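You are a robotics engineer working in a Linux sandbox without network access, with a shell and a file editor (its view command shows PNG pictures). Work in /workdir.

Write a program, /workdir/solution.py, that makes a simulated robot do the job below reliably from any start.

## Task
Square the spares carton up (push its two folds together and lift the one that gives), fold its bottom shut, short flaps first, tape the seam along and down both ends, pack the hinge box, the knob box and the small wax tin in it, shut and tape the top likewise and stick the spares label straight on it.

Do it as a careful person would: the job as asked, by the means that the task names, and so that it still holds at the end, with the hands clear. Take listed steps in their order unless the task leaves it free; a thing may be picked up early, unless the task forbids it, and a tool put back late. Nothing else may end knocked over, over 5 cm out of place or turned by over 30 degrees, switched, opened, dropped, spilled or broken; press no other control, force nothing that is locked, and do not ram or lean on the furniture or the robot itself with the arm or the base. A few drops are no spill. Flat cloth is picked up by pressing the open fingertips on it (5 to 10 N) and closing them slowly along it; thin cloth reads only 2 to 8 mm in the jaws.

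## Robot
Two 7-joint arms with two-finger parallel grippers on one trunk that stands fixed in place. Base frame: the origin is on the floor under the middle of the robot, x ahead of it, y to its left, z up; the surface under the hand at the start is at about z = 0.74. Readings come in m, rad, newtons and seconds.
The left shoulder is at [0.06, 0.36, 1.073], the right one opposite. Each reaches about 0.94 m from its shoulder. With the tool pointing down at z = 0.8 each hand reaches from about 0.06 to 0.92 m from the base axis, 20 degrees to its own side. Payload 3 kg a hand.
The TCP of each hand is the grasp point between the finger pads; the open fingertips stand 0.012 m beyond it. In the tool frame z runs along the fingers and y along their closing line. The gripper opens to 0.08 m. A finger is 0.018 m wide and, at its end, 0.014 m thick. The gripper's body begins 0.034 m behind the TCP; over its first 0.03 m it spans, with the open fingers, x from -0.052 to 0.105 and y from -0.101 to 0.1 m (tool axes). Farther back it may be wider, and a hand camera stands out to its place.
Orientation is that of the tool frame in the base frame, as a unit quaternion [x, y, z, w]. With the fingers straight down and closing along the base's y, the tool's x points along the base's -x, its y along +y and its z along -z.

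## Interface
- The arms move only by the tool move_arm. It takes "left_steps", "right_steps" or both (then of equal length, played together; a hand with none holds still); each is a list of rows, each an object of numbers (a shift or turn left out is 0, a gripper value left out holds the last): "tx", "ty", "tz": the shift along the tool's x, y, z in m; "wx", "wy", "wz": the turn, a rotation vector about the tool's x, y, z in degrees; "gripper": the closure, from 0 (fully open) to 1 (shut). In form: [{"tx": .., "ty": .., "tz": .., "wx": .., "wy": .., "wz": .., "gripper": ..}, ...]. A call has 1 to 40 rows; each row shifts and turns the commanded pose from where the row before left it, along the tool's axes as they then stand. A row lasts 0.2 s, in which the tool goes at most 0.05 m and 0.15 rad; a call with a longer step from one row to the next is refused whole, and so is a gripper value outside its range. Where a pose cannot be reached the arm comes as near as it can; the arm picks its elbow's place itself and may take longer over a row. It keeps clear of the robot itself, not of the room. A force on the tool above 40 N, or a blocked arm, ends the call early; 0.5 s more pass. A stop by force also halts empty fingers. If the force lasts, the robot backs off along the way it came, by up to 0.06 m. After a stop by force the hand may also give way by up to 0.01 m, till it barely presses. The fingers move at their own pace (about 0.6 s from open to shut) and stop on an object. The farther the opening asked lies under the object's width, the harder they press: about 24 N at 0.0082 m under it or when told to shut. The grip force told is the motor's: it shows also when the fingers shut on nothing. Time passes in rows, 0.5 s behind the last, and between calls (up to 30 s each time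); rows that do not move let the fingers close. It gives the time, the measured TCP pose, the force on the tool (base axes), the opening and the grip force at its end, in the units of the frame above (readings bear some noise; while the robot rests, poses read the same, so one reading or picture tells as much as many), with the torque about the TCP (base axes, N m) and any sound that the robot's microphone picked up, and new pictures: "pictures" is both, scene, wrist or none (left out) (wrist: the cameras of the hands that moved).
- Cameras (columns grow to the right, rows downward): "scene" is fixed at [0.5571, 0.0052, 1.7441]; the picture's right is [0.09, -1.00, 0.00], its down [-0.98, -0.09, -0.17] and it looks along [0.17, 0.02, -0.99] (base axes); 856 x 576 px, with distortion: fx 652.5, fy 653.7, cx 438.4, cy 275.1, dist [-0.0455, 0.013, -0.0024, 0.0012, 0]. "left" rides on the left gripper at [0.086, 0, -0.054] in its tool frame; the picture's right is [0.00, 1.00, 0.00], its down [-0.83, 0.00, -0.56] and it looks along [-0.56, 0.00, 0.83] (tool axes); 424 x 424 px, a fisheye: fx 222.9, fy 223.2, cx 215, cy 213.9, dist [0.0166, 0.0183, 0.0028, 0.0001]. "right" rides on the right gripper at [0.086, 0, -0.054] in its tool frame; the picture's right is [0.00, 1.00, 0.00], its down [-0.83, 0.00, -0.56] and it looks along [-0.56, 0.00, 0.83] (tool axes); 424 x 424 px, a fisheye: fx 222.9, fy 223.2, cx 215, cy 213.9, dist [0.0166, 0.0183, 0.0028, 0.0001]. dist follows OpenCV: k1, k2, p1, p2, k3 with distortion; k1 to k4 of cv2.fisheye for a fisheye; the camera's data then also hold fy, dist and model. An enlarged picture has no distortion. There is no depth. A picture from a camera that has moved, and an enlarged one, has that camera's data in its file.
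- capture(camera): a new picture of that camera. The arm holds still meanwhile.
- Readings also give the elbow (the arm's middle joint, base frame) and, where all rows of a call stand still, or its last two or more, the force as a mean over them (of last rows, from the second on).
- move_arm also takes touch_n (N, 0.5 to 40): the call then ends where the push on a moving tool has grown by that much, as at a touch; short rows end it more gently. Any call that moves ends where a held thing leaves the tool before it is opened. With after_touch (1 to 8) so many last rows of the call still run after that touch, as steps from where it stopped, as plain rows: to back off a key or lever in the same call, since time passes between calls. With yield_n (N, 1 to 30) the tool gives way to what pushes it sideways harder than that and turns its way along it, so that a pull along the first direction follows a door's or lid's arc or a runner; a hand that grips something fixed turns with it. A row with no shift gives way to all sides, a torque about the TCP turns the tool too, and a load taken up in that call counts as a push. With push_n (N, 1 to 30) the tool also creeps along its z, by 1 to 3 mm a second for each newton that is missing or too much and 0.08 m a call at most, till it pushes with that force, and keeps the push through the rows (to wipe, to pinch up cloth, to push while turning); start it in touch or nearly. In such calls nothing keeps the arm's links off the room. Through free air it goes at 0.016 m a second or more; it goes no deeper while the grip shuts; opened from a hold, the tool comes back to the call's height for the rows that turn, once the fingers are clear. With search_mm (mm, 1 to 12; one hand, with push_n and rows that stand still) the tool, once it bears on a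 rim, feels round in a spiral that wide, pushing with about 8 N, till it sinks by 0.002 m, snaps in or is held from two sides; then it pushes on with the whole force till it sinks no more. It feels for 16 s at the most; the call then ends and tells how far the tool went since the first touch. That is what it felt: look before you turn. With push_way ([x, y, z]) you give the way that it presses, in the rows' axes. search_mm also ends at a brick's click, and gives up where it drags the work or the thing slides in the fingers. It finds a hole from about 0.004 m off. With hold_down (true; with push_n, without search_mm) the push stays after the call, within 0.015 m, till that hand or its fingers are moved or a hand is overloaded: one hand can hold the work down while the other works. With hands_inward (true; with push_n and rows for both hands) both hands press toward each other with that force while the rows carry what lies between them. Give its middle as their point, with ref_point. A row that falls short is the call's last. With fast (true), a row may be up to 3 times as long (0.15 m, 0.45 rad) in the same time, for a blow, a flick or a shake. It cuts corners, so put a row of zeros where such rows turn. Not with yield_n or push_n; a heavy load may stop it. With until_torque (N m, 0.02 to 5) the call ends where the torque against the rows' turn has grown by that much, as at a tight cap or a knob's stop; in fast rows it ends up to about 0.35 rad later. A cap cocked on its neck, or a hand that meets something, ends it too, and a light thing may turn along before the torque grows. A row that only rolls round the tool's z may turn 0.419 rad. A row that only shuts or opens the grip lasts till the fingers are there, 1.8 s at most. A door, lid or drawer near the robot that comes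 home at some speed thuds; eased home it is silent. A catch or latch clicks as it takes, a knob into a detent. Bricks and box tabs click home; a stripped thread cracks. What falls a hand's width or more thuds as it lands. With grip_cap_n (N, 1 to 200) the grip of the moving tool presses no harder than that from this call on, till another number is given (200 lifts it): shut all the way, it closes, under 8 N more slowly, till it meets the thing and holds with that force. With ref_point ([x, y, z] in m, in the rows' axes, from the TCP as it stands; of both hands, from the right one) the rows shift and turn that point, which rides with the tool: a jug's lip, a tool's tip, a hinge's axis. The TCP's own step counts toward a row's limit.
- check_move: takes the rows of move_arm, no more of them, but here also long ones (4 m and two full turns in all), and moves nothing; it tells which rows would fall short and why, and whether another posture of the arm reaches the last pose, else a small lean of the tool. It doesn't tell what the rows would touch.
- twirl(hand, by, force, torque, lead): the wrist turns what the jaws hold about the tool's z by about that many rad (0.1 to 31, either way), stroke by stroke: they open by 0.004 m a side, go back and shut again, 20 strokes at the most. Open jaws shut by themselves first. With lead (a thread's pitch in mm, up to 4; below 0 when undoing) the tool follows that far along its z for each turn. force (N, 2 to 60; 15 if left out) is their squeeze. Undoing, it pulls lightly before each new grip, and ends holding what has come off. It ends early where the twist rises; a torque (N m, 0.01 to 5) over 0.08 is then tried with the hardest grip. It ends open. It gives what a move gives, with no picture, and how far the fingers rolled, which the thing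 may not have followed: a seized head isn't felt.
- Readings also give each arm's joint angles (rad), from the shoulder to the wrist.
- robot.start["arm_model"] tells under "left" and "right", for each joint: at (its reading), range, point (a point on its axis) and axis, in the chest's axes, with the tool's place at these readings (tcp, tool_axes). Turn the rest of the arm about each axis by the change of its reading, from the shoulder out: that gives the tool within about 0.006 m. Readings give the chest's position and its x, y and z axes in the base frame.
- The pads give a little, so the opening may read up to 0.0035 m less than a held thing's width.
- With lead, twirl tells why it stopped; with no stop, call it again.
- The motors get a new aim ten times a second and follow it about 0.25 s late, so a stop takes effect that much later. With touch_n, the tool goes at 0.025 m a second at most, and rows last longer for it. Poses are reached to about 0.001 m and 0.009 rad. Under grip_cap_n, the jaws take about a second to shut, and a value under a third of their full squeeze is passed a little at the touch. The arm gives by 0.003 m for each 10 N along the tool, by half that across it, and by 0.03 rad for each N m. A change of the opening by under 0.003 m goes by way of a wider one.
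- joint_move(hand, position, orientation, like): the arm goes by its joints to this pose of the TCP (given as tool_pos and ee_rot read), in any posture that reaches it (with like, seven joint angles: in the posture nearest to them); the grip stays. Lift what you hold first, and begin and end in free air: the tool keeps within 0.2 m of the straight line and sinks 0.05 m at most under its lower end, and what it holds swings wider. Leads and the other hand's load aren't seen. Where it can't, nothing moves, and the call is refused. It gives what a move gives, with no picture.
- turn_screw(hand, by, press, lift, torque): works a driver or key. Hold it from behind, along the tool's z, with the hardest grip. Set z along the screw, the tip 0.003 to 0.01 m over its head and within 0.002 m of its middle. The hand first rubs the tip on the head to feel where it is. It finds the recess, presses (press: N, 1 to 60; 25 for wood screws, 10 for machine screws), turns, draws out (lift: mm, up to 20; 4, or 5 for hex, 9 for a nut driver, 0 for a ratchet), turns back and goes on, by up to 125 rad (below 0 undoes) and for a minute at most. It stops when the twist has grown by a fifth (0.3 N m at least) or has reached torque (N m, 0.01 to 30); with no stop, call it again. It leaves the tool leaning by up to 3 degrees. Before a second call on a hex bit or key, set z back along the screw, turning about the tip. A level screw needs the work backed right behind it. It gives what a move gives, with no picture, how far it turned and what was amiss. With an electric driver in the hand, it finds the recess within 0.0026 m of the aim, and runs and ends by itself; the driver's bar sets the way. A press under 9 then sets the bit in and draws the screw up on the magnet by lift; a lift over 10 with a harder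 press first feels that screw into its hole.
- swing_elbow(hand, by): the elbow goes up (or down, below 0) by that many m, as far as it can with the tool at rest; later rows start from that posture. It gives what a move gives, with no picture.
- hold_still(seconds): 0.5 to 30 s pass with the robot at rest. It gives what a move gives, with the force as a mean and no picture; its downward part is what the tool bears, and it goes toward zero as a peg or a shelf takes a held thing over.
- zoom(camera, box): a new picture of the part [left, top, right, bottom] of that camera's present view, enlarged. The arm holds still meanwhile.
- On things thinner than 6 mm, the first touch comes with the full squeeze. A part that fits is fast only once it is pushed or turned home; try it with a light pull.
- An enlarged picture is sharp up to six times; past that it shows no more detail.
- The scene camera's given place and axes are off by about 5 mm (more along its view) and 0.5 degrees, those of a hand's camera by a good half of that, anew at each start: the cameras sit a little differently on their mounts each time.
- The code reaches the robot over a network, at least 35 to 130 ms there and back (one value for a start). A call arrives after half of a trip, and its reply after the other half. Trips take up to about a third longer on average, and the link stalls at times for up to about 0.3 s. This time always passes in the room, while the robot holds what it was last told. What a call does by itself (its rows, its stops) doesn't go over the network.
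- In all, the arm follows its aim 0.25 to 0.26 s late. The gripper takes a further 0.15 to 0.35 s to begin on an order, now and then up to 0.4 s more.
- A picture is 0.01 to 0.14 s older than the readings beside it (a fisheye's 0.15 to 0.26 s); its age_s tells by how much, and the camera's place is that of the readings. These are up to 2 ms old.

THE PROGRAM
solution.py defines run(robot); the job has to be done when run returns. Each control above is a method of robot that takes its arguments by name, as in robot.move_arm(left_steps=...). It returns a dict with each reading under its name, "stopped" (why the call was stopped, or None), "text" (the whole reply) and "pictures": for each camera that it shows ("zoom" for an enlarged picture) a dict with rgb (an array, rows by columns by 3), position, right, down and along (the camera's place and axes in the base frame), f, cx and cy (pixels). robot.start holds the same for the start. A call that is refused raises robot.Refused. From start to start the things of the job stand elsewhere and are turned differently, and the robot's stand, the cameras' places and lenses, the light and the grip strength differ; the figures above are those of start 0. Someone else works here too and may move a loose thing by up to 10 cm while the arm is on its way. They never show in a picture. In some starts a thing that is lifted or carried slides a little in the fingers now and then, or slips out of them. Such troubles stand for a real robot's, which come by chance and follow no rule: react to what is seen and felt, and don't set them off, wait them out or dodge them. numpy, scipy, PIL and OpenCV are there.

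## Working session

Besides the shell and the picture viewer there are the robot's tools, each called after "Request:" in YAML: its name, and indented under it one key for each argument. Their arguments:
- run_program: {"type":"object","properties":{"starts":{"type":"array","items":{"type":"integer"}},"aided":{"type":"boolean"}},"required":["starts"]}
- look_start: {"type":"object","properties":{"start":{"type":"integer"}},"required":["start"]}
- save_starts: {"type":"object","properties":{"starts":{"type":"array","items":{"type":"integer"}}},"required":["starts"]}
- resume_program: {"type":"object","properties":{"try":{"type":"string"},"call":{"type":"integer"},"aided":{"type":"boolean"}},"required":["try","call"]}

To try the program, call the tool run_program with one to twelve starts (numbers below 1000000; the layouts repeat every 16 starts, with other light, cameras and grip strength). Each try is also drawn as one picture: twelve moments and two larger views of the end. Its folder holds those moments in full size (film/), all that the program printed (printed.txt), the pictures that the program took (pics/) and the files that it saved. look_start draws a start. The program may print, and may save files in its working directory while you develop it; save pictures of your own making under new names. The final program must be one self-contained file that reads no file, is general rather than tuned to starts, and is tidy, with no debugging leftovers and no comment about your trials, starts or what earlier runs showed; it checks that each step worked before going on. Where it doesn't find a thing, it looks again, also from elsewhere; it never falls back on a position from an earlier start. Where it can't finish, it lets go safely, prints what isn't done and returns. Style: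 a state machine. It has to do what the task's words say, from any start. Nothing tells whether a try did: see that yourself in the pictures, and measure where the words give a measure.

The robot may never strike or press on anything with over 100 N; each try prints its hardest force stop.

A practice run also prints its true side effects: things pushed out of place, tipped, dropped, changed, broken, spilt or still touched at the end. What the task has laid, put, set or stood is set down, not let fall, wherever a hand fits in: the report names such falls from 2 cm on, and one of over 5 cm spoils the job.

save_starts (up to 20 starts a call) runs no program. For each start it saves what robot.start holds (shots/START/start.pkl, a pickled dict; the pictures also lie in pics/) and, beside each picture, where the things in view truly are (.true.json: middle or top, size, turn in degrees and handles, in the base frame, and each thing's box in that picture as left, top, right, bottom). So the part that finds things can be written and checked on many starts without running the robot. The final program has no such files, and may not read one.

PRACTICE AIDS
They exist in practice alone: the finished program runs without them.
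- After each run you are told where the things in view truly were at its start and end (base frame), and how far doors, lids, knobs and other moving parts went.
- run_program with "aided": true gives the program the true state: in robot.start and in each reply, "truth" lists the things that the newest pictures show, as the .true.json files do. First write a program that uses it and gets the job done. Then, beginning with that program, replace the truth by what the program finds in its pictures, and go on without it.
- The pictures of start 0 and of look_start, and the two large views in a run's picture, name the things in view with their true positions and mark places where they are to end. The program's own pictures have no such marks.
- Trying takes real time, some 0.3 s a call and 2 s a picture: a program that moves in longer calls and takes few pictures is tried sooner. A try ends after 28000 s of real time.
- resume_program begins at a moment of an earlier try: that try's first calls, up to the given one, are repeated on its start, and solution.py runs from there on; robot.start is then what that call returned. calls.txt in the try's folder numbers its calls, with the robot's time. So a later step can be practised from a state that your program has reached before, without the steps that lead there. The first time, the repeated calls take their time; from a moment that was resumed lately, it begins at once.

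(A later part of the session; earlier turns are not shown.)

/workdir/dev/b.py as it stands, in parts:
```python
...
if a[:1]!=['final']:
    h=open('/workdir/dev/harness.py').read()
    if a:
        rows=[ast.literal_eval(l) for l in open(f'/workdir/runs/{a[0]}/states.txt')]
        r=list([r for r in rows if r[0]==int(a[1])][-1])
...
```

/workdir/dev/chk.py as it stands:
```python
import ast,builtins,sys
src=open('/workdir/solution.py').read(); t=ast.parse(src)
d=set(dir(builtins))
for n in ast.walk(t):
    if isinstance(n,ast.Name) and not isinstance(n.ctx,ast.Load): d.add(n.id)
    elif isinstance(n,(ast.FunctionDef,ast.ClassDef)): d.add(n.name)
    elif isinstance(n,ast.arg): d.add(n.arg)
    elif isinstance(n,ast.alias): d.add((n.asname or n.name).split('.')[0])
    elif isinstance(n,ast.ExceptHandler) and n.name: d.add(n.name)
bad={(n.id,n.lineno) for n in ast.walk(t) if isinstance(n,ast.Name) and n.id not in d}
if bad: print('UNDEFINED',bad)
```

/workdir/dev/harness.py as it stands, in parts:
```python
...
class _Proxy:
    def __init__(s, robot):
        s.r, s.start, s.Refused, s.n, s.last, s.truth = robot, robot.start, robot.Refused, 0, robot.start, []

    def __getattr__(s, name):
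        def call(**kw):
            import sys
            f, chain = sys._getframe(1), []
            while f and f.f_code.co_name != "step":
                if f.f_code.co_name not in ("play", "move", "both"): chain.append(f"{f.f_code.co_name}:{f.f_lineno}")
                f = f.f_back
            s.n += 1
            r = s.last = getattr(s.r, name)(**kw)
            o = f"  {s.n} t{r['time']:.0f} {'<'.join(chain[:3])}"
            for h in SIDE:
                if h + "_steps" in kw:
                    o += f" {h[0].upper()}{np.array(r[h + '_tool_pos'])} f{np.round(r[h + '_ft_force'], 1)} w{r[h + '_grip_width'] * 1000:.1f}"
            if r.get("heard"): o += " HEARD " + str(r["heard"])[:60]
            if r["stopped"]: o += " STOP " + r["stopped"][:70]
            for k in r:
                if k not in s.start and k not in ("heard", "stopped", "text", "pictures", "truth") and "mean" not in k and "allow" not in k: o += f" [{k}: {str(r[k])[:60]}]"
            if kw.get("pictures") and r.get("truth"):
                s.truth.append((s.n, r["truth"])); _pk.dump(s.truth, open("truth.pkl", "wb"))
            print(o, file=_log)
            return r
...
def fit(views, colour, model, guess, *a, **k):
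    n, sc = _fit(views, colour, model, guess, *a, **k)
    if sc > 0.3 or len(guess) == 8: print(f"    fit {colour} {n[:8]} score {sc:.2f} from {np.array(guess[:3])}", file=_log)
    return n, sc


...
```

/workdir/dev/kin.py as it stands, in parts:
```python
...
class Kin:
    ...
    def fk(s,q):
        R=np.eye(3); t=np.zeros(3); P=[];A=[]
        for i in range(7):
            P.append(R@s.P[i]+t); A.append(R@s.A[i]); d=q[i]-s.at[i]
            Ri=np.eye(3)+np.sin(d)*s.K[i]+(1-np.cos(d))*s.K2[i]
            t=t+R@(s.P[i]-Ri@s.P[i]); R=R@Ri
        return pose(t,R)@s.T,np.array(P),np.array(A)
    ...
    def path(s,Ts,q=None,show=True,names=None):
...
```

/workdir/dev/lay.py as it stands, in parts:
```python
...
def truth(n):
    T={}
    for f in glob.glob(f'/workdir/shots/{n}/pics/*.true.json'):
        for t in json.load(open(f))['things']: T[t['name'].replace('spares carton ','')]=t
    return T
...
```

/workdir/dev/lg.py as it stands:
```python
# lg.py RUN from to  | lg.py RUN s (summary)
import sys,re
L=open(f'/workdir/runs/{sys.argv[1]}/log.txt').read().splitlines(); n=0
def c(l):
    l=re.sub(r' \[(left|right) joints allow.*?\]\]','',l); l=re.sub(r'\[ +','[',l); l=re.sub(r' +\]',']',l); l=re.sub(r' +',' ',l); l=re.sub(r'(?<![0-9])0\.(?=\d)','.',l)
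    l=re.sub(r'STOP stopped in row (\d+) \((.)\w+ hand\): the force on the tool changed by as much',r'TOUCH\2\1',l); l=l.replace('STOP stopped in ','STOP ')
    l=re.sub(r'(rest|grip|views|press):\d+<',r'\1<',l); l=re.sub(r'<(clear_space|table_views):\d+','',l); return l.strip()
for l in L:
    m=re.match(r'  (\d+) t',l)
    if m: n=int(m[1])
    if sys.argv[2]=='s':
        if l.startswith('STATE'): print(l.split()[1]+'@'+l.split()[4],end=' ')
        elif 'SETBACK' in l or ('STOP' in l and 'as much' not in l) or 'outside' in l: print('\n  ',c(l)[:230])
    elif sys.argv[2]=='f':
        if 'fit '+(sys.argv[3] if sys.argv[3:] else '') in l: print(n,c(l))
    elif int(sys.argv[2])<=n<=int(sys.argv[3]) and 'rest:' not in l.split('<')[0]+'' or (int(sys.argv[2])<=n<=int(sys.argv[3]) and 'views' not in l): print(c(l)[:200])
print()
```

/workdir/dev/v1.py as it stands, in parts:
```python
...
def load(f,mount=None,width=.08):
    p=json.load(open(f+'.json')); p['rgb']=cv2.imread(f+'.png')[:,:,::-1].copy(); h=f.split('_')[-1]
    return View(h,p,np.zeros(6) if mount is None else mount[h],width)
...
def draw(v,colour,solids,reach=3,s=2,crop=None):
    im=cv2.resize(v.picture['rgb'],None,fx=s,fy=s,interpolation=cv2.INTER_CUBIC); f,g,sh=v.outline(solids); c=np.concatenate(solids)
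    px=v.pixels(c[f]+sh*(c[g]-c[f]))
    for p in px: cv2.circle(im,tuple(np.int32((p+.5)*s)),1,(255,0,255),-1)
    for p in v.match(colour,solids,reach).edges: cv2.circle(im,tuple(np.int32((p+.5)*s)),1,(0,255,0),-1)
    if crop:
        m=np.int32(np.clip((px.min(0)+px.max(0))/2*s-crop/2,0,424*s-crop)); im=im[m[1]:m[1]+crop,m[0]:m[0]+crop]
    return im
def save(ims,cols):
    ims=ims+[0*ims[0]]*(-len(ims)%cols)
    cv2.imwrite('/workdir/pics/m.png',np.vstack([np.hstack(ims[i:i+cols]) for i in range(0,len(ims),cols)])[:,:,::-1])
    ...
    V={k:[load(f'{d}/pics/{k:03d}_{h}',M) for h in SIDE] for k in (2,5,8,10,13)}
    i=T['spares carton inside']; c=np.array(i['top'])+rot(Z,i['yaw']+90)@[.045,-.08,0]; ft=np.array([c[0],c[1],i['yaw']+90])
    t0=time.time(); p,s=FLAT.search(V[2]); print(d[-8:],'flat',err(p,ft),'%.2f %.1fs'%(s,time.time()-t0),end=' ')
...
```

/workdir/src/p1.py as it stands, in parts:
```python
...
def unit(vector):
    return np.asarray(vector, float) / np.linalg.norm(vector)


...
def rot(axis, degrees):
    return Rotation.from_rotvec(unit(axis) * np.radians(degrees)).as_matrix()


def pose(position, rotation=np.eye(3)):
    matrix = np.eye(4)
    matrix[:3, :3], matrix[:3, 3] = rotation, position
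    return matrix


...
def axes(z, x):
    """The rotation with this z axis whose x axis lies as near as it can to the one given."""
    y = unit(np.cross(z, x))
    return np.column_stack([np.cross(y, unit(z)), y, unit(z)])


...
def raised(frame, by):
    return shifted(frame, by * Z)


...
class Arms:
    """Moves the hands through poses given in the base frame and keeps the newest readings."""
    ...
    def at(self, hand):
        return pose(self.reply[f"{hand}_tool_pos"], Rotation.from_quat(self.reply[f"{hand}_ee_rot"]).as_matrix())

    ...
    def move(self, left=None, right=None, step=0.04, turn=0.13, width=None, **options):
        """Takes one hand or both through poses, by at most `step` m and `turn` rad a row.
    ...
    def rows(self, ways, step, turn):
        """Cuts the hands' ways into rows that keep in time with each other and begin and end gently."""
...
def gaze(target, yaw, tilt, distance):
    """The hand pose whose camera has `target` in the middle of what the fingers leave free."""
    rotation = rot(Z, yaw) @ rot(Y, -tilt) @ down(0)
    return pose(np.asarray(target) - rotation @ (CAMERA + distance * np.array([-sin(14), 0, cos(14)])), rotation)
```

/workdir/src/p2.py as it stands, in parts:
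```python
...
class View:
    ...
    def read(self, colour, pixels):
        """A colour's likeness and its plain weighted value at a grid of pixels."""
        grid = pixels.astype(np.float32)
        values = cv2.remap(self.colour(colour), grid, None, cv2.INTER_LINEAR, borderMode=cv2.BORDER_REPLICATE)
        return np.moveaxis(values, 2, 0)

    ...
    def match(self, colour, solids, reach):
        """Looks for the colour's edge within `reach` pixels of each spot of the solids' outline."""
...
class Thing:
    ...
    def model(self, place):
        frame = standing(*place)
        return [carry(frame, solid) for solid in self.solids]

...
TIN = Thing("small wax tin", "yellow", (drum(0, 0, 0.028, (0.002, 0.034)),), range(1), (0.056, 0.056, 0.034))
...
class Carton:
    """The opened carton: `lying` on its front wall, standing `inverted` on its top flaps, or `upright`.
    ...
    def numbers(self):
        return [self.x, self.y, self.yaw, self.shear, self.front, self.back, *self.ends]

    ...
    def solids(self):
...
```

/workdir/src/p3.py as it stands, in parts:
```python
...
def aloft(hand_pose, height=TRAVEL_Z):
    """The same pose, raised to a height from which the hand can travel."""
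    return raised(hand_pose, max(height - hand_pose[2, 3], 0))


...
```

```bash
cd /workdir; python3 - <<'E'
s=open('dev/harness.py').read()
s=s.replace('''            for k in r:
                if k not in s.start and k not in ("heard", "stopped", "text", "pictures", "truth") and "mean" not in k and "allow" not in k: o += f" [{k}: {str(r[k])[:60]}]"
''','''            for k in r:
                if k not in s.start and k not in ("heard", "stopped", "text", "pictures", "truth") and not any(w in k for w in ("mean", "allow", "stops so", "stopped in")): o += f" [{k[:90]}: {str(r[k])[:40]}]"
            s.joints.append((s.n, r["time"], {k: r[k] for k in r if "joint angles" in k or "elbow" in k or "tool_pos" in k or "ee_rot" in k or "moment" in k}))
            _pk.dump(s.joints, open("joints.pkl", "wb"))
''').replace("s.last, s.truth = robot, robot.start, robot.Refused, 0, robot.start, []","s.last, s.truth, s.joints = robot, robot.start, robot.Refused, 0, robot.start, [], []")
s=s.replace('''if r["stopped"]: o += " STOP " + r["stopped"][:70]''','''if r["stopped"]: o += " TOUCH" + r["stopped"][14:18] if "as much" in r["stopped"] else " STOP " + r["stopped"][11:100]''')
s=s.replace("if sc > 0.3 or len(guess) == 8:","if sc > 0.35:")
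open('dev/harness.py','w').write(s)
s=open('dev/lg.py').read()
s=s.replace("def c(l):\n","def c(l):\n    l=re.sub(r' \\[stop(s so|ped in).*','',l); l=re.sub(r'(:\\d+)?<(tape_seam|pack|run|swivel|turn_lengthwise):\\d+','',l)\n")
open('dev/lg.py','w').write(s)
E
ls runs/030_start9/film runs/030_start3/film | tr '\n' ' '; cat dev/mt.py; grep -h "^  1[45][0-9] .*leant" runs/030_start9/log.txt | grep -o "\[the right.*" | cut -c1-250 | head -3
```

```text
runs/030_start3/film: 00_0s.png 01_28s.png 02_67s.png 03_94s.png 04_122s.png 05_156s.png 06_224s.png 07_283s.png 08_351s.png 09_437s.png 10_605s.png 11_663s.png  runs/030_start9/film: 00_0s.png 01_29s.png 02_48s.png 03_71s.png 04_97s.png 05_117s.png 06_151s.png 07_185s.png 08_234s.png 09_291s.png 10_346s.png 11_425s.png import sys,glob,os
from PIL import Image,ImageDraw
# mt.py cols width globs...
cols,w=int(sys.argv[1]),int(sys.argv[2]); fs=[f for g in sys.argv[3:] for f in sorted(glob.glob('/workdir/'+g)) if not os.path.basename(f).startswith('000') or '000' in g]
ims=[Image.open(f).convert('RGB') for f in fs]
ims=[i.resize((w,int(i.height*w/i.width)),Image.LANCZOS) for i in ims]
rows=[ims[i:i+cols] for i in range(0,len(ims),cols)]
W=Image.new('RGB',(w*min(cols,len(ims)),sum(max(i.height for i in r) for r in rows))); y=k=0
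for r in rows:
    for j,i in enumerate(r):
        ImageDraw.Draw(i).text((3,3),fs[k].split('/')[3][-8:]+' '+os.path.basename(fs[k])[:-4],fill=(255,255,0)); k+=1; W.paste(i,(j*w,y))
    y+=max(i.height for i in r)
W.save('/workdir/pics/m.png'); print(len(fs),W.size)
[the right forearm leant on something, up to 27 N: ] [stops so far: 1] [stopped in row 9 (right hand): the arm was blocked; the commanded pose is now the measured ]
[the right forearm leant on something, up to 13 N: ] [stops so far: 1]
[the right forearm leant on something, up to 13 N: ] [stops so far: 1]
```

View /workdir/runs/030_start9/film.png

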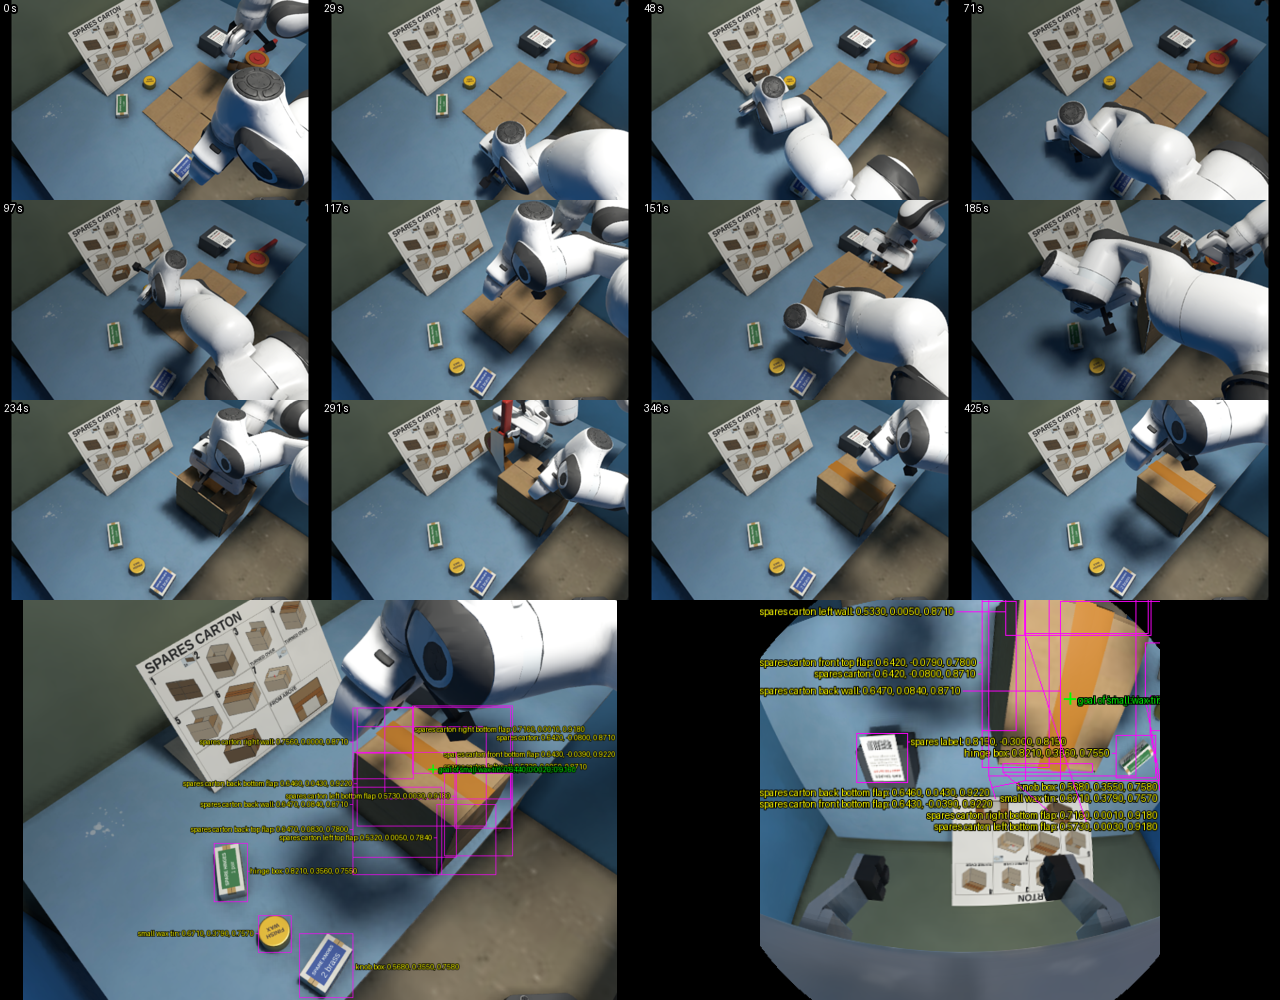

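```bash
cd /workdir; ls runs/030_start0/pics runs/030_start3/pics | grep png | tr '\n' ' ' | sed 's/.png//g' | cut -c1-1500; sed -n 1,12p runs/030_start3/calls.txt
```

```text
000_left 000_right 000_scene 002_left 002_right 005_left 005_right 008_left 008_right 012_left 026_left 040_right 043_left 043_right 046_right 049_left 049_right 052_right 055_left 055_right 058_right 061_left 061_right 067_right 070_left 070_right 072_right 075_left 075_right 078_right 080_left 080_right 083_right 085_left 085_right 091_right 094_left 094_right 096_right 099_left 099_right 101_right 104_left 104_right 106_right 109_left 109_right 114_right 117_left 117_right 119_right 122_left 122_right 124_right 126_left 126_right 129_right 131_left 131_right 000_left 000_right 000_scene 002_left 002_right 005_left 005_right 008_left 008_right 012_left 025_left 025_right 033_left 033_right 051_left 051_right 061_left 061_right 069_left 069_right 079_left 079_right 085_left 085_right 099_left 099_right 110_right 145_left 145_right 161_left 161_right 167_left 167_right 170_left 190_left 207_left 207_right 211_left 222_left 222_right 231_left 231_right 236_left 236_right 245_left 245_right 257_left 257_right 268_right 298_left 298_right 301_right 310_right 312_right 312_scene 315_left 317_left 317_right 319_left 319_right 321_left 321_right 323_left 323_right 
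1 1.8 s move_arm
2 2.8 s move_arm
3 10.7 s move_arm
4 11.6 s move_arm
5 16.2 s move_arm
6 17.2 s move_arm
7 19.7 s move_arm
8 22.4 s move_arm
9 23.4 s move_arm
10 25.4 s move_arm
11 27.5 s move_arm
12 29.2 s move_arm
```

```bash
cd /workdir; cat > dev/v5.py <<'E'
from v1 import *
import re,ast,pickle,os
def shots(run):
    """{call: (views, truth)} of a run"""
    d=f'/workdir/runs/{run}'; rows=[ast.literal_eval(l) for l in open(d+'/states.txt')]
    M=dict(dict((a[1],b) for a,b in rows[-1][2][1])['mounts'][1] and [(a[1],np.array(b[1])) for a,b in dict((a[1],b) for a,b in rows[-1][2][1])['mounts'][1]])
    calls=[(int(m[1]),dict(zip(re.findall(r' ([LR])\[',l),map(float,re.findall(r' w(-?[\d.]+)',l))))) for l in open(d+'/log.txt') if (m:=re.match(r'  (\d+) t\d+ rest:\d+<views',l))]
    fs=sorted({os.path.basename(f)[:-4] for f in glob.glob(d+'/pics/*.png')},key=lambda f:(int(f.split('_')[0]),f)); ks=sorted({int(f.split('_')[0]) for f in fs})[1:]
    T=dict(pickle.load(open(d+'/truth.pkl','rb'))) if os.path.exists(d+'/truth.pkl') else {}
    return {n:([load(f'{d}/pics/{f}',M,w[f.split('_')[1][0].upper()]/1000) for f in fs if int(f.split('_')[0])==k and 'scene' not in f and f.split('_')[1][0].upper() in w],{t['name'].replace('spares carton ',''):t for t in T.get(n,[])}) for (n,w),k in zip(calls,ks)}
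E
cd dev; python3 - <<'E'
from v5 import *
A=shots('030_start0'); B=shots('030_start3'); ims=[]
for S,n,p in ((A,31,[.837,-.104,0,.74]),(B,172,[.67,.38,0,.74]),(B,9,[.757,.183,0,.74])):
    v=S[n][0][0]; q,s=TIN.fit([v],p); print(q*1000,s); ims.append(draw(v,'yellow',TIN.model(q),s=3,crop=400))
for n,c in ((128,Carton('upright',.641,-.053,-2.35)),(169,Carton('upright',.644,-.045,-6.5,91,-5,-29)),(46,Carton('inverted',.695,-.021,-99,55,-8,-8))):
    c,s=c.fit(B[n][0]); print(np.array(c.numbers()),s)
    ims+=[cv2.resize(draw(v,'card',c.solids(),crop=600),(400,400),interpolation=cv2.INTER_AREA) for v in B[n][0]]
save(ims,3)
for k,t in B[46][1].items(): print(k,t)
E
```

```text
[ 836.8 -104.2 -653.3  740. ] 0.4444444444444444
[669.6 380.   99.4 740. ] 0.4861111111111111
[ 756.4  184.2 -340.7  740. ] 0.5138888888888888
[ 0.6 -0.1 -2.5 90.5 -2.7 -1.5  1.7 -2.2] 0.5377358490566038
[  0.6  -0.   -6.5  91.5  -6.  -29.3   5.2  -1.6] 0.4655436447166922
[  0.7  -0.  -99.1  55.3  -1.3  -8.4   1.2  -2. ] 0.867816091954023
spares carton {'name': 'spares carton', 'centre': [0.634, 0.035, 0.871], 'size': [0.22, 0.101, 0.004], 'yaw': -99.0, 'tilt': 90, 'foot_top_z': [0.821, 0.922]}
hinge box {'name': 'hinge box', 'centre': [0.779, 0.282, 0.755], 'size': [0.1, 0.048, 0.03], 'yaw': 172.0, 'tilt': 0, 'foot_top_z': [0.74, 0.77]}
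inside {'name': 'spares carton inside', 'top': [0.715, 0.023, 0.916], 'size': [0.208, 0.148], 'yaw': -99.0}
knob box {'name': 'knob box', 'centre': [0.597, 0.29, 0.758], 'size': [0.085, 0.052, 0.036], 'yaw': -70.0, 'tilt': 0, 'foot_top_z': [0.74, 0.776]}
small wax tin {'name': 'small wax tin', 'centre': [0.671, 0.378, 0.757], 'size': [0.056, 0.056, 0.034], 'yaw': 41.0, 'tilt': 0, 'foot_top_z': [0.74, 0.774]}
spares label {'name': 'spares label', 'centre': [0.815, -0.4, 0.815], 'size': [0.076, 0.114, 0.0], 'yaw': -90.0, 'tilt': 0, 'foot_top_z': [0.814, 0.816]}
front bottom flap {'name': 'spares carton front bottom flap', 'centre': [0.634, 0.035, 0.963], 'handles': [[0.64, 0.071, 0.995]], 'moves': 'turns', 'axis': [0.16, 0.99, 0.0], 'pivot': [0.634, 0.035, 0.922], 'now': 0.1, 'shut_open': [90.0, 0.0]}
right bottom flap {'name': 'spares carton right bottom flap', 'centre': [0.674, -0.131, 0.959], 'handles': [[0.656, -0.113, 0.991]], 'moves': 'turns', 'axis': [-0.71, 0.7, 0.0], 'pivot': [0.674, -0.131, 0.918], 'now': 0.0, 'shut_open': [90.0, 0.0]}
left bottom flap {'name': 'spares carton left bottom flap', 'centre': [0.712, 0.089, 0.959], 'handles': [[0.73, 0.071, 0.991]], 'moves': 'turns', 'axis': [0.71, -0.7, 0.0], 'pivot': [0.712, 0.089, 0.918], 'now': 0.0, 'shut_open': [90.0, 0.0]}
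back bottom flap {'name': 'spares carton back bottom flap', 'centre': [0.758, -0.078, 0.962], 'handles': [[0.757, -0.114, 0.994]], 'moves': 'turns', 'axis': [-0.16, -0.99, 0.0], 'pivot': [0.752, -0.077, 0.922], 'now': -8.6, 'shut_open': [90.0, 0.0]}
right wall {'name': 'spares carton right wall', 'centre': [0.674, -0.131, 0.871], 'moves': 'turns', 'axis': [0.0, 0.0, 1.0], 'pivot': [0.618, -0.073, 0.871], 'now': 54.7, 'shut_open': [90.0, 0.0]}
left wall {'name': 'spares carton left wall', 'centre': [0.712, 0.089, 0.871], 'moves': 'turns', 'axis': [0.0, 0.0, 1.0], 'pivot': [0.768, 0.032, 0.871], 'now': 54.7, 'shut_open': [90.0, 0.0]}
back wall {'name': 'spares carton back wall', 'centre': [0.752, -0.077, 0.871], 'moves': 'turns', 'axis': [0.0, 0.0, 1.0], 'pivot': [0.733, -0.185, 0.871], 'now': 125.3, 'shut_open': [90.0, 0.0]}
front top flap {'name': 'spares carton front top flap', 'centre': [0.635, 0.035, 0.78], 'handles': [[0.636, 0.035, 0.748]], 'moves': 'turns', 'axis': [-0.16, -0.99, 0.0], 'pivot': [0.634, 0.035, 0.821], 'now': 1.2, 'shut_open': [90.0, 0.0]}
right top flap {'name': 'spares carton right top flap', 'centre': [0.675, -0.13, 0.784], 'handles': [[0.675, -0.13, 0.752]], 'moves': 'turns', 'axis': [0.71, -0.7, 0.0], 'pivot': [0.674, -0.131, 0.825], 'now': 1.3, 'shut_open': [90.0, 0.0]}
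left top flap {'name': 'spares carton left top flap', 'centre': [0.712, 0.09, 0.784], 'handles': [[0.713, 0.09, 0.752]], 'moves': 'turns', 'axis': [-0.71, 0.7, 0.0], 'pivot': [0.712, 0.089, 0.825], 'now': -1.3, 'shut_open': [90.0, 0.0]}
```

View /workdir/pics/m.png

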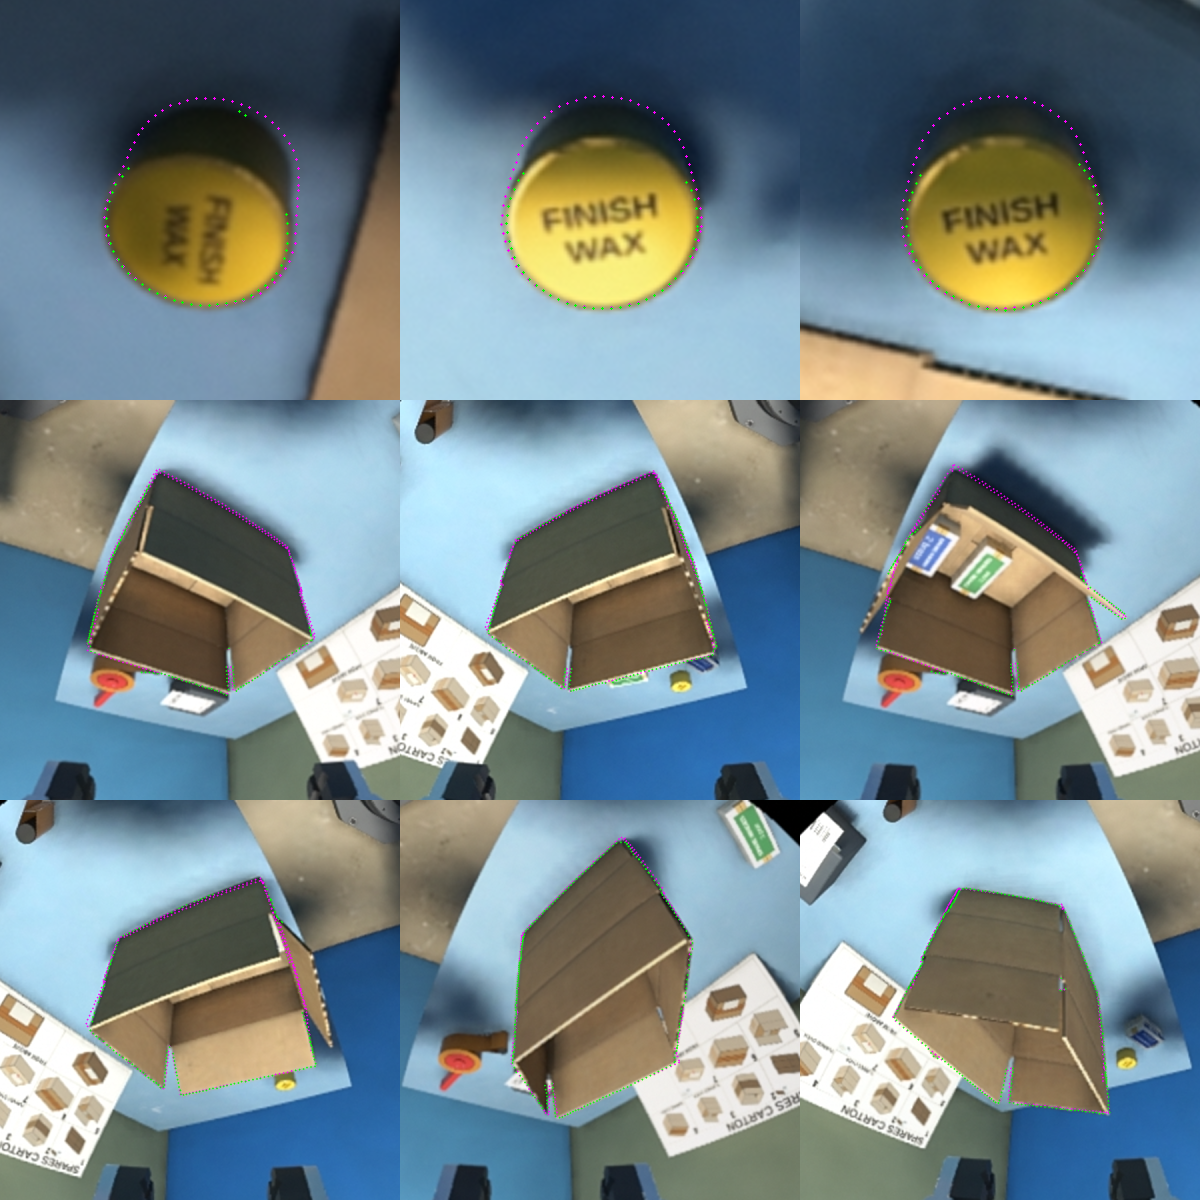

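```bash
cd /workdir; cat > solution.py <<'E'
import numpy as np
def run(robot):
    s=robot.start
    for h in ('left','right'): print(h,np.round(s[h+'_joint angles'],2),np.round(s[h+'_elbow'],2))
    robot.capture(camera='scene')
E
python3 dev/lg.py 030_start9 f card | sed -n 4,14p; python3 dev/lg.py 030_start3 f card | awk '$1>182' | grep -v "score .[0-4]"; python3 dev/lg.py 030_start3 253 276 | cut -c1-150
```

```text
59 fit card [.699 .02 .524 .74] score .80 from [.7 .02 .201]
65 fit card [.651 .049 -.777 .74] score .77 from [.645 .051 0.]
78 fit card [.651 .024 -1.468 57.234 -1.451 -.401 1.082 -.328] score .89 from [.651 .019 -.777]
86 fit card [.647 .065 -91.989 52.152 -1.822 -8.172 1.633 -2.837] score .82 from [.64 .051 -90.]
91 fit card [.647 .067 -92.896 88.356 -1.627 -12.073 67.175 66.769] score .63 from [.647 .065 -91.989]
99 fit card [.644 .005 -.538 87.757 -6.237 -9.454 66.73 67.86] score .61 from [.64 .001 0.]
104 fit card [.644 .005 -.693 86.836 -6.722 -28.637 62.2 68.683] score .67 from [.644 .005 -.538]
115 fit card [.643 .003 -1.522 89.414 42.472 42.896 87.251 87.281] score .64 from [.644 .005 -.693]

190 fit card [.64 -.051 -89.159 89.952 -.137 -30.404 -15.588 -3.323] score .63 from [.64 -.05 -90.]
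195 fit card [.64 -.051 -88.894 90.287 .321 -30.33 67.283 67.072] score .68 from [.64 -.051 -89.159]
203 fit card [.639 -.05 -.897 90.782 -.906 -29.489 66.83 68.023] score .59 from [.64 -.05 0.]
203 fit card [.641 -.098 -.331 92.445 23.309 -61.618 67.021 67.38] score .50 from [.64 -.11 0.]
203 fit card [.639 -.05 -.428 90.504 -2.133 -27.186 66.873 68.288] score .61 from [.64 .01 0.]
214 fit card [.639 -.053 -.234 90.105 43.603 41.819 87.222 87.569] score .60 from [.639 -.05 -.428]
252 fit card [.641 -.052 -.214 90.13 86.537 86.832 90.148 83.636] score .57 from [.639 -.053 -.234]
252 fit card [.641 -.052 -.189 90.127 86.588 86.857 82.927 83.591] score .57 from [.699 -.053 -.234]
253 t624 stand_by:902<fetch_label:1207 L[.549 .312 1.103] f[.2 -.1 .3] w30.9
254 t627 views<close_in:713<fetch_label:1208 R[.711 -.402 .952] f[1.8 .7 .2] w50.0
fit white [.815 -.401 -90.162 .74] score .96 from [.809 -.402 -90.036]
256 t631 fetch_label:1210 R[.755 -.4 .823] f[.4 .2 -.3] w50.0
257 t634 fetch_label:1211 R[.793 -.401 .85] f[-.5 .4 .2] w50.0
258 t635 fetch_label:1213 R[.787 -.401 .847] f[.2 .4 -.1] w36.0
259 t636 fetch_label:1213 R[.78 -.403 .843] f[.1 -.3 -.2] w21.9
260 t638 fetch_label:1213 R[.774 -.4 .839] f[0. .7 .6] w7.7
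261 t639 fetch_label:1213 R[.772 -.401 .84] f[1.9 -.8 4.2] w.4
262 t640 grip<fetch_label:1214 R[.772 -.401 .84] f[1.9 -.2 4.7] w.4
263 t641 rest<fetch_label:1215 R[.772 -.401 .84] f[1.6 -.2 3.9] w.4
264 t644 fetch_label:1216 R[.717 -.402 .986] f[-.4 -.7 -.3] w.4
265 t645 rest<fetch_label:1217 R[.717 -.402 .986] f[.3 .4 .1] w.4
STATE stick_label after call 265 t645 upright
266 t649 stick_label:1228 R[.633 -.093 .958] f[.3 -.5 .5] w.4
267 t652 views<stick_label:1229 L[.641 .081 1.048] f[-.1 -.8 -.3] w30.9
269 t654 stick_label:1231 R[.634 -.091 .94] f[0. .3 -.4] w.4
270 t655 rest<stick_label:1232 L[.641 .081 1.048] f[-.2 .1 -.1] w30.9 R[.634 -.091 .94] f[.2 -.1 .3] w.4
271 t656 stick_label:1231 R[.618 -.092 .926] f[-.4 -.3 -.1] w.4
272 t657 rest<stick_label:1232 L[.641 .081 1.048] f[-.3 -.6 .1] w30.9 R[.618 -.092 .926] f[0. -.7 .3] w.4
273 t659 stick_label:1231 R[.603 -.092 .901] f[-.2 -.8 -1.1] w.4
274 t660 rest<stick_label:1232 L[.641 .081 1.048] f[-.1 -1.1 -.8] w30.9 R[.603 -.092 .901] f[-.1 .1 -.2] w.4
275 t662 stick_label:1231 R[.59 -.092 .875] f[-.1 -.4 .2] w.4
276 t663 rest<stick_label:1232 L[.641 .081 1.048] f[-.4 -.4 .4] w30.9 R[.59 -.092 .875] f[0. -.4 .3] w.4
```

Request:
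resume_program:
  try: "030_start9"
  call: 146

```text
start 9: the program ran to its end; ended at 323 s after 1 calls; force stops 0; side effects: sp gun is still touched; picture: runs/031_start9/film.png
truly, at the start (base frame, m): spares carton middle [0.7, 0.1, 0.742], turned -90.0 degrees; hinge box middle [0.903, 0.249, 0.755], turned -41.0 degrees; spares carton inside top [0.655, 0.1, 0.823], turned -90.0 degrees; knob box middle [0.549, 0.271, 0.758], turned -90.0 degrees; small wax tin middle [0.906, 0.088, 0.757], turned 51.0 degrees; spares label middle [0.815, -0.3, 0.815], turned -90.0 degrees; spares carton back bottom flap middle [0.609, -0.06, 0.751], turned to 0.0 degrees (shut 90.0, open 0.0); spares carton back wall middle [0.7, -0.06, 0.751], turned to 178.0 degrees (shut 90.0, open 0.0); spares carton back top flap middle [0.791, -0.06, 0.751], turned to 0.0 degrees (shut 90.0, open 0.0); red tape gun middle [0.635, -0.366, 0.769], turned 82.0 degrees; spares carton front bottom flap middle [0.609, 0.1, 0.742], turned to 0.0 degrees (shut 90.0, open 0.0); label feeder middle [0.841, -0.3, 0.777], turned -90.0 degrees; spares carton left bottom flap middle [0.613, 0.13, 0.748], turned to 0.0 degrees (shut 90.0, open 0.0); spares carton left wall middle [0.7, 0.13, 0.748], turned to 2.0 degrees (shut 90.0, open 0.0); spares carton front top flap middle [0.791, 0.1, 0.742], turned to 0.0 degrees (shut 90.0, open 0.0); spares carton left top flap middle [0.787, 0.13, 0.748], turned to 0.0 degrees (shut 90.0, open 0.0)
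truly, at the end (base frame, m): hinge box middle [0.824, 0.354, 0.755], turned -33.0 degrees; spares carton inside top [0.642, 0.005, 0.916], turned -1.0 degrees; knob box middle [0.569, 0.355, 0.758], turned -80.0 degrees; small wax tin middle [0.67, 0.379, 0.757], turned 70.0 degrees; spares label middle [0.815, -0.3, 0.815], turned -90.0 degrees; red tape gun middle [0.468, -0.115, 1.142], turned -1.0 degrees; spares carton back bottom flap middle [0.644, 0.046, 0.922], turned to 90.3 degrees (shut 90.0, open 0.0); spares carton back wall middle [0.644, 0.087, 0.871], turned to 90.7 degrees (shut 90.0, open 0.0); spares carton left bottom flap middle [0.571, 0.006, 0.918], turned to 90.0 degrees (shut 90.0, open 0.0); spares carton front bottom flap middle [0.641, -0.036, 0.922], turned to 90.2 degrees (shut 90.0, open 0.0); spares carton left wall middle [0.531, 0.007, 0.871], turned to 89.3 degrees (shut 90.0, open 0.0); spares carton back top flap middle [0.644, 0.086, 0.78], turned to 2.2 degrees (shut 90.0, open 0.0); spares carton left top flap middle [0.53, 0.007, 0.784], turned to -1.3 degrees (shut 90.0, open 0.0)
truly, parts that move: spares carton back bottom flap turns from 90 (shut) to 0 (open) degrees: 0 at the start, -62.7 to 90.3 on the way, 90.3 at the end; spares carton back wall turns from 90 (shut) to 0 (open) degrees: 178 at the start, 45 to 178 on the way, 90.7 at the end; spares carton back top flap turns from 90 (shut) to 0 (open) degrees: 0 at the start, -0.4 to 4 on the way, 2.2 at the end; spares carton front bottom flap turns from 90 (shut) to 0 (open) degrees: 0 at the start, -9.2 to 90.3 on the way, 90.2 at the end; spares carton left bottom flap turns from 90 (shut) to 0 (open) degrees: 0 at the start, 0 to 129.8 on the way, 90 at the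 end; spares carton left wall turns from 90 (shut) to 0 (open) degrees: 2 at the start, 2 to 135 on the way, 89.3 at the end; spares carton front top flap turns from 90 (shut) to 0 (open) degrees: 0 at the start, -0.4 to 6 on the way, 0.5 at the end; spares carton left top flap turns from 90 (shut) to 0 (open) degrees: 0 at the start, -2 to 0 on the way, -1.3 at the end
left [-0.52  0.38  0.87  1.96  0.59  0.82 -1.7 ] [0.24 0.39 1.35]
right [-1.5   1.48  1.85  2.79  0.28  0.25  0.81] [ 0.16 -0.67  1.13]
```

```bash
cd /workdir/dev; python3 - <<'E'
from kin import *
np.set_printoptions(precision=2,suppress=True)
st=pickle.load(open('/workdir/shots/9/start.pkl','rb')); k=Kin('right',st)
F,P,A=k.fk([-1.5,1.48,1.85,2.79,.28,.25,.81]); print(F,P,A,sep='\n'); print(st['pictures']['scene']['position'])
E
cd ..; cat src/p1.py > solution.py; cat >> solution.py <<'E'
def run(robot):
    a=Arms(robot)
    def aim(p,t): 
        z=unit(np.array(t)-p); R=axes(z,Z); return pose(p,R@rot(Y,14))
    a.move(left=[aloft(a.at('left'),1.2),aim([.72,.1,1.35],[.2,-.55,1.15])]); robot.capture(camera='left')
    a.move(left=[aim([.45,.12,1.55],[.25,-.5,1.1])]); robot.capture(camera='left')
E
```

```text
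[[-0.7   0.71  0.02  0.43]
 [ 0.01 -0.02  1.   -0.11]
 [ 0.71  0.7   0.01  1.15]
 [ 0.    0.    0.    1.  ]]
[[ 0.06 -0.36  1.07]
 [ 0.06 -0.36  1.07]
 [ 0.08 -0.67  1.1 ]
 [ 0.16 -0.67  1.12]
 [ 0.34 -0.32  1.15]
 [ 0.34 -0.32  1.15]
 [ 0.43 -0.21  1.15]]
[[ 0.    0.    1.  ]
 [ 1.    0.07  0.  ]
 [ 0.07 -0.99  0.09]
 [-0.28  0.07  0.96]
 [ 0.26  0.96  0.01]
 [-0.01 -0.01  1.  ]
 [ 0.02  1.    0.01]]
[0.43 0.5  1.58]
```

Request:
resume_program:
  try: "030_start9"
  call: 146

```text
start 9: the program crashed; ended at 323 s after 0 calls; force stops 0; side effects: sp gun is still touched; picture: runs/032_start9/film.png
truly, at the start (base frame, m): spares carton middle [0.7, 0.1, 0.742], turned -90.0 degrees; hinge box middle [0.903, 0.249, 0.755], turned -41.0 degrees; spares carton inside top [0.655, 0.1, 0.823], turned -90.0 degrees; knob box middle [0.549, 0.271, 0.758], turned -90.0 degrees; small wax tin middle [0.906, 0.088, 0.757], turned 51.0 degrees; spares label middle [0.815, -0.3, 0.815], turned -90.0 degrees; spares carton back bottom flap middle [0.609, -0.06, 0.751], turned to 0.0 degrees (shut 90.0, open 0.0); spares carton back wall middle [0.7, -0.06, 0.751], turned to 178.0 degrees (shut 90.0, open 0.0); spares carton back top flap middle [0.791, -0.06, 0.751], turned to 0.0 degrees (shut 90.0, open 0.0); red tape gun middle [0.635, -0.366, 0.769], turned 82.0 degrees; spares carton front bottom flap middle [0.609, 0.1, 0.742], turned to 0.0 degrees (shut 90.0, open 0.0); label feeder middle [0.841, -0.3, 0.777], turned -90.0 degrees; spares carton left bottom flap middle [0.613, 0.13, 0.748], turned to 0.0 degrees (shut 90.0, open 0.0); spares carton left wall middle [0.7, 0.13, 0.748], turned to 2.0 degrees (shut 90.0, open 0.0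); spares carton front top flap middle [0.791, 0.1, 0.742], turned to 0.0 degrees (shut 90.0, open 0.0); spares carton left top flap middle [0.787, 0.13, 0.748], turned to 0.0 degrees (shut 90.0, open 0.0)
truly, at the end (base frame, m): hinge box middle [0.824, 0.354, 0.755], turned -33.0 degrees; knob box middle [0.569, 0.355, 0.758], turned -80.0 degrees; small wax tin middle [0.67, 0.379, 0.757], turned 70.0 degrees; red tape gun middle [0.468, -0.115, 1.142], turned -1.0 degrees; spares carton back bottom flap middle [0.644, 0.046, 0.922], turned to 90.3 degrees (shut 90.0, open 0.0); spares carton back wall middle [0.644, 0.087, 0.871], turned to 90.7 degrees (shut 90.0, open 0.0); spares carton left bottom flap middle [0.571, 0.006, 0.918], turned to 90.0 degrees (shut 90.0, open 0.0); spares carton front bottom flap middle [0.641, -0.036, 0.922], turned to 90.2 degrees (shut 90.0, open 0.0); spares carton left wall middle [0.531, 0.007, 0.871], turned to 89.3 degrees (shut 90.0, open 0.0); spares carton back top flap middle [0.644, 0.086, 0.78], turned to 2.2 degrees (shut 90.0, open 0.0); spares carton left top flap middle [0.53, 0.007, 0.784], turned to -1.3 degrees (shut 90.0, open 0.0)
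truly, parts that move: spares carton back bottom flap turns from 90 (shut) to 0 (open) degrees: 0 at the start, 0 to 90.3 on the way, 90.3 at the end; spares carton back wall turns from 90 (shut) to 0 (open) degrees: 178 at the start, 90.7 to 178 on the way, 90.7 at the end; spares carton back top flap turns from 90 (shut) to 0 (open) degrees: 0 at the start, 0 to 2.2 on the way, 2.2 at the end; spares carton front bottom flap turns from 90 (shut) to 0 (open) degrees: 0 at the start, 0 to 90.2 on the way, 90.2 at the end; spares carton left bottom flap turns from 90 (shut) to 0 (open) degrees: 0 at the start, 0 to 90 on the way, 90 at the end; spares carton left wall turns from 90 (shut) to 0 (open) degrees: 2 at the start, 2 to 89.3 on the way, 89.3 at the end; spares carton front top flap turns from 90 (shut) to 0 (open) degrees: 0 at the start, 0 to 0 on the way, 0 at the end; spares carton left top flap turns from 90 (shut) to 0 (open) degrees: 0 at the start, -1.3 to 0 on the way, -1.3 at the end
Traceback (most recent call last):
  File "solution.py", line 250, in run
    a.move(left=[aloft(a.at('left'),1.2),aim([.72,.1,1.35],[.2,-.55,1.15])]); robot.capture(camera='left')
                 ^^^^^
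NameError: name 'aloft' is not defined. Did you mean: 'float'?
```

```bash
cd /workdir; sed -i "s/aloft(a.at('left'),1.2)/raised(a.at('left'),.15)/" solution.py; python3 dev/chk.py
```

```text
(no output)
```

Request:
resume_program:
  try: "030_start9"
  call: 146

```text
start 9: the program crashed; ended at 327 s after 1 calls; force stops 0; side effects: sp gun is still touched; picture: runs/033_start9/film.png
truly, at the start (base frame, m): spares carton middle [0.7, 0.1, 0.742], turned -90.0 degrees; hinge box middle [0.903, 0.249, 0.755], turned -41.0 degrees; spares carton inside top [0.655, 0.1, 0.823], turned -90.0 degrees; knob box middle [0.549, 0.271, 0.758], turned -90.0 degrees; small wax tin middle [0.906, 0.088, 0.757], turned 51.0 degrees; spares label middle [0.815, -0.3, 0.815], turned -90.0 degrees; spares carton back bottom flap middle [0.609, -0.06, 0.751], turned to 0.0 degrees (shut 90.0, open 0.0); spares carton back wall middle [0.7, -0.06, 0.751], turned to 178.0 degrees (shut 90.0, open 0.0); spares carton back top flap middle [0.791, -0.06, 0.751], turned to 0.0 degrees (shut 90.0, open 0.0); red tape gun middle [0.635, -0.366, 0.769], turned 82.0 degrees; spares carton front bottom flap middle [0.609, 0.1, 0.742], turned to 0.0 degrees (shut 90.0, open 0.0); label feeder middle [0.841, -0.3, 0.777], turned -90.0 degrees; spares carton left bottom flap middle [0.613, 0.13, 0.748], turned to 0.0 degrees (shut 90.0, open 0.0); spares carton left wall middle [0.7, 0.13, 0.748], turned to 2.0 degrees (shut 90.0, open 0.0); spares carton front top flap middle [0.791, 0.1, 0.742], turned to 0.0 degrees (shut 90.0, open 0.0); spares carton left top flap middle [0.787, 0.13, 0.748], turned to 0.0 degrees (shut 90.0, open 0.0)
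truly, at the end (base frame, m): hinge box middle [0.824, 0.354, 0.755], turned -33.0 degrees; knob box middle [0.569, 0.355, 0.758], turned -80.0 degrees; small wax tin middle [0.67, 0.379, 0.757], turned 70.0 degrees; red tape gun middle [0.468, -0.115, 1.142], turned -1.0 degrees; spares carton back bottom flap middle [0.644, 0.046, 0.922], turned to 90.3 degrees (shut 90.0, open 0.0); spares carton front bottom flap middle [0.641, -0.036, 0.922], turned to 90.2 degrees (shut 90.0, open 0.0); spares carton left wall middle [0.531, 0.007, 0.871], turned to 89.3 degrees (shut 90.0, open 0.0); spares carton right bottom flap middle [0.714, 0.005, 0.918], turned to 90.0 degrees (shut 90.0, open 0.0); spares carton back wall middle [0.644, 0.087, 0.871], turned to 90.7 degrees (shut 90.0, open 0.0); spares carton right wall middle [0.754, 0.004, 0.871], turned to 89.3 degrees (shut 90.0, open 0.0); spares carton left top flap middle [0.53, 0.007, 0.784], turned to -1.3 degrees (shut 90.0, open 0.0)
truly, parts that move: spares carton back bottom flap turns from 90 (shut) to 0 (open) degrees: 0 at the start, 0 to 90.3 on the way, 90.3 at the end; spares carton back wall turns from 90 (shut) to 0 (open) degrees: 178 at the start, 90.7 to 178 on the way, 90.7 at the end; spares carton back top flap turns from 90 (shut) to 0 (open) degrees: 0 at the start, 0 to 2.2 on the way, 2.2 at the end; spares carton front bottom flap turns from 90 (shut) to 0 (open) degrees: 0 at the start, 0 to 90.2 on the way, 90.2 at the end; spares carton left bottom flap turns from 90 (shut) to 0 (open) degrees: 0 at the start, 0 to 0 on the way, 0 at the end; spares carton left wall turns from 90 (shut) to 0 (open) degrees: 2 at the start, 2 to 89.3 on the way, 89.3 at the end; spares carton front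 top flap turns from 90 (shut) to 0 (open) degrees: 0 at the start, 0 to 0 on the way, 0 at the end; spares carton left top flap turns from 90 (shut) to 0 (open) degrees: 0 at the start, -1.3 to 0 on the way, -1.3 at the end
Traceback (most recent call last):
  File "solution.py", line 250, in run
    a.move(left=[raised(a.at('left'),.15),aim([.72,.1,1.35],[.2,-.55,1.15])]); robot.capture(camera='left')
    ~~~~~~^^^^^^^^^^^^^^^^^^^^^^^^^^^^^^^^^^^^^^^^^^^^^^^^^^^^^^^^^^^^^^^^^^^
  File "solution.py", line 185, in move
    self.check_arrival(ways)
    ~~~~~~~~~~~~~~~~~~^^^^^^
  File "solution.py", line 217, in check_arrival
    raise Setback(f"the {hand} hand fell short of its aim")
<run_path>.Setback: the left hand fell short of its aim
```

```bash
cd /workdir; python3 dev/mt.py 2 600 'runs/033_start9/pics/*left.png'
```

```text
Traceback (most recent call last):
AttributeError: '_idat' object has no attribute 'fileno'

During handling of the above exception, another exception occurred:

Traceback (most recent call last):
  File "/workdir/dev/mt.py", line 13, in <module>
    W.save('/workdir/pics/m.png'); print(len(fs),W.size)
    ~~~~~~^^^^^^^^^^^^^^^^^^^^^^^
ValueError: cannot write empty image
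```

View /workdir/pics/m.png

```bash
cd /workdir; cat src/p1.py > solution.py; cat >> solution.py <<'E'
def run(robot):
    a=Arms(robot)
    for g in (gaze([.25,-.5,1.1],-118,55,.85),gaze([.25,-.5,1.1],-125,80,.85)):
        try: a.move(left=[raised(a.at('left'),.05),g])
        except Setback as e: print(e)
        robot.capture(camera='left')
E
cd dev; python3 - <<'E'
from kin import *
exec(open('/workdir/src/p1.py').read())
k=Kin('left'); k.path([gaze([.25,-.5,1.1],-118,55,.85),gaze([.25,-.5,1.1],-125,80,.85)],np.array([-0.52,0.38,0.87,1.96,0.59,0.82,-1.7]))
E
```

```text
0 [0.58 0.12 1.44] q [-0.4   0.53  0.98  0.79  0.57  1.96 -1.32] m0.68 j4 e0.000/0.000 elbow [0.27 0.38 1.32]
1 [0.7  0.14 1.12] q [-0.38  0.98  0.78  1.04  0.68  1.84 -1.86] m0.75 j2 e0.000/0.000 elbow [0.36 0.42 1.2 ]
```

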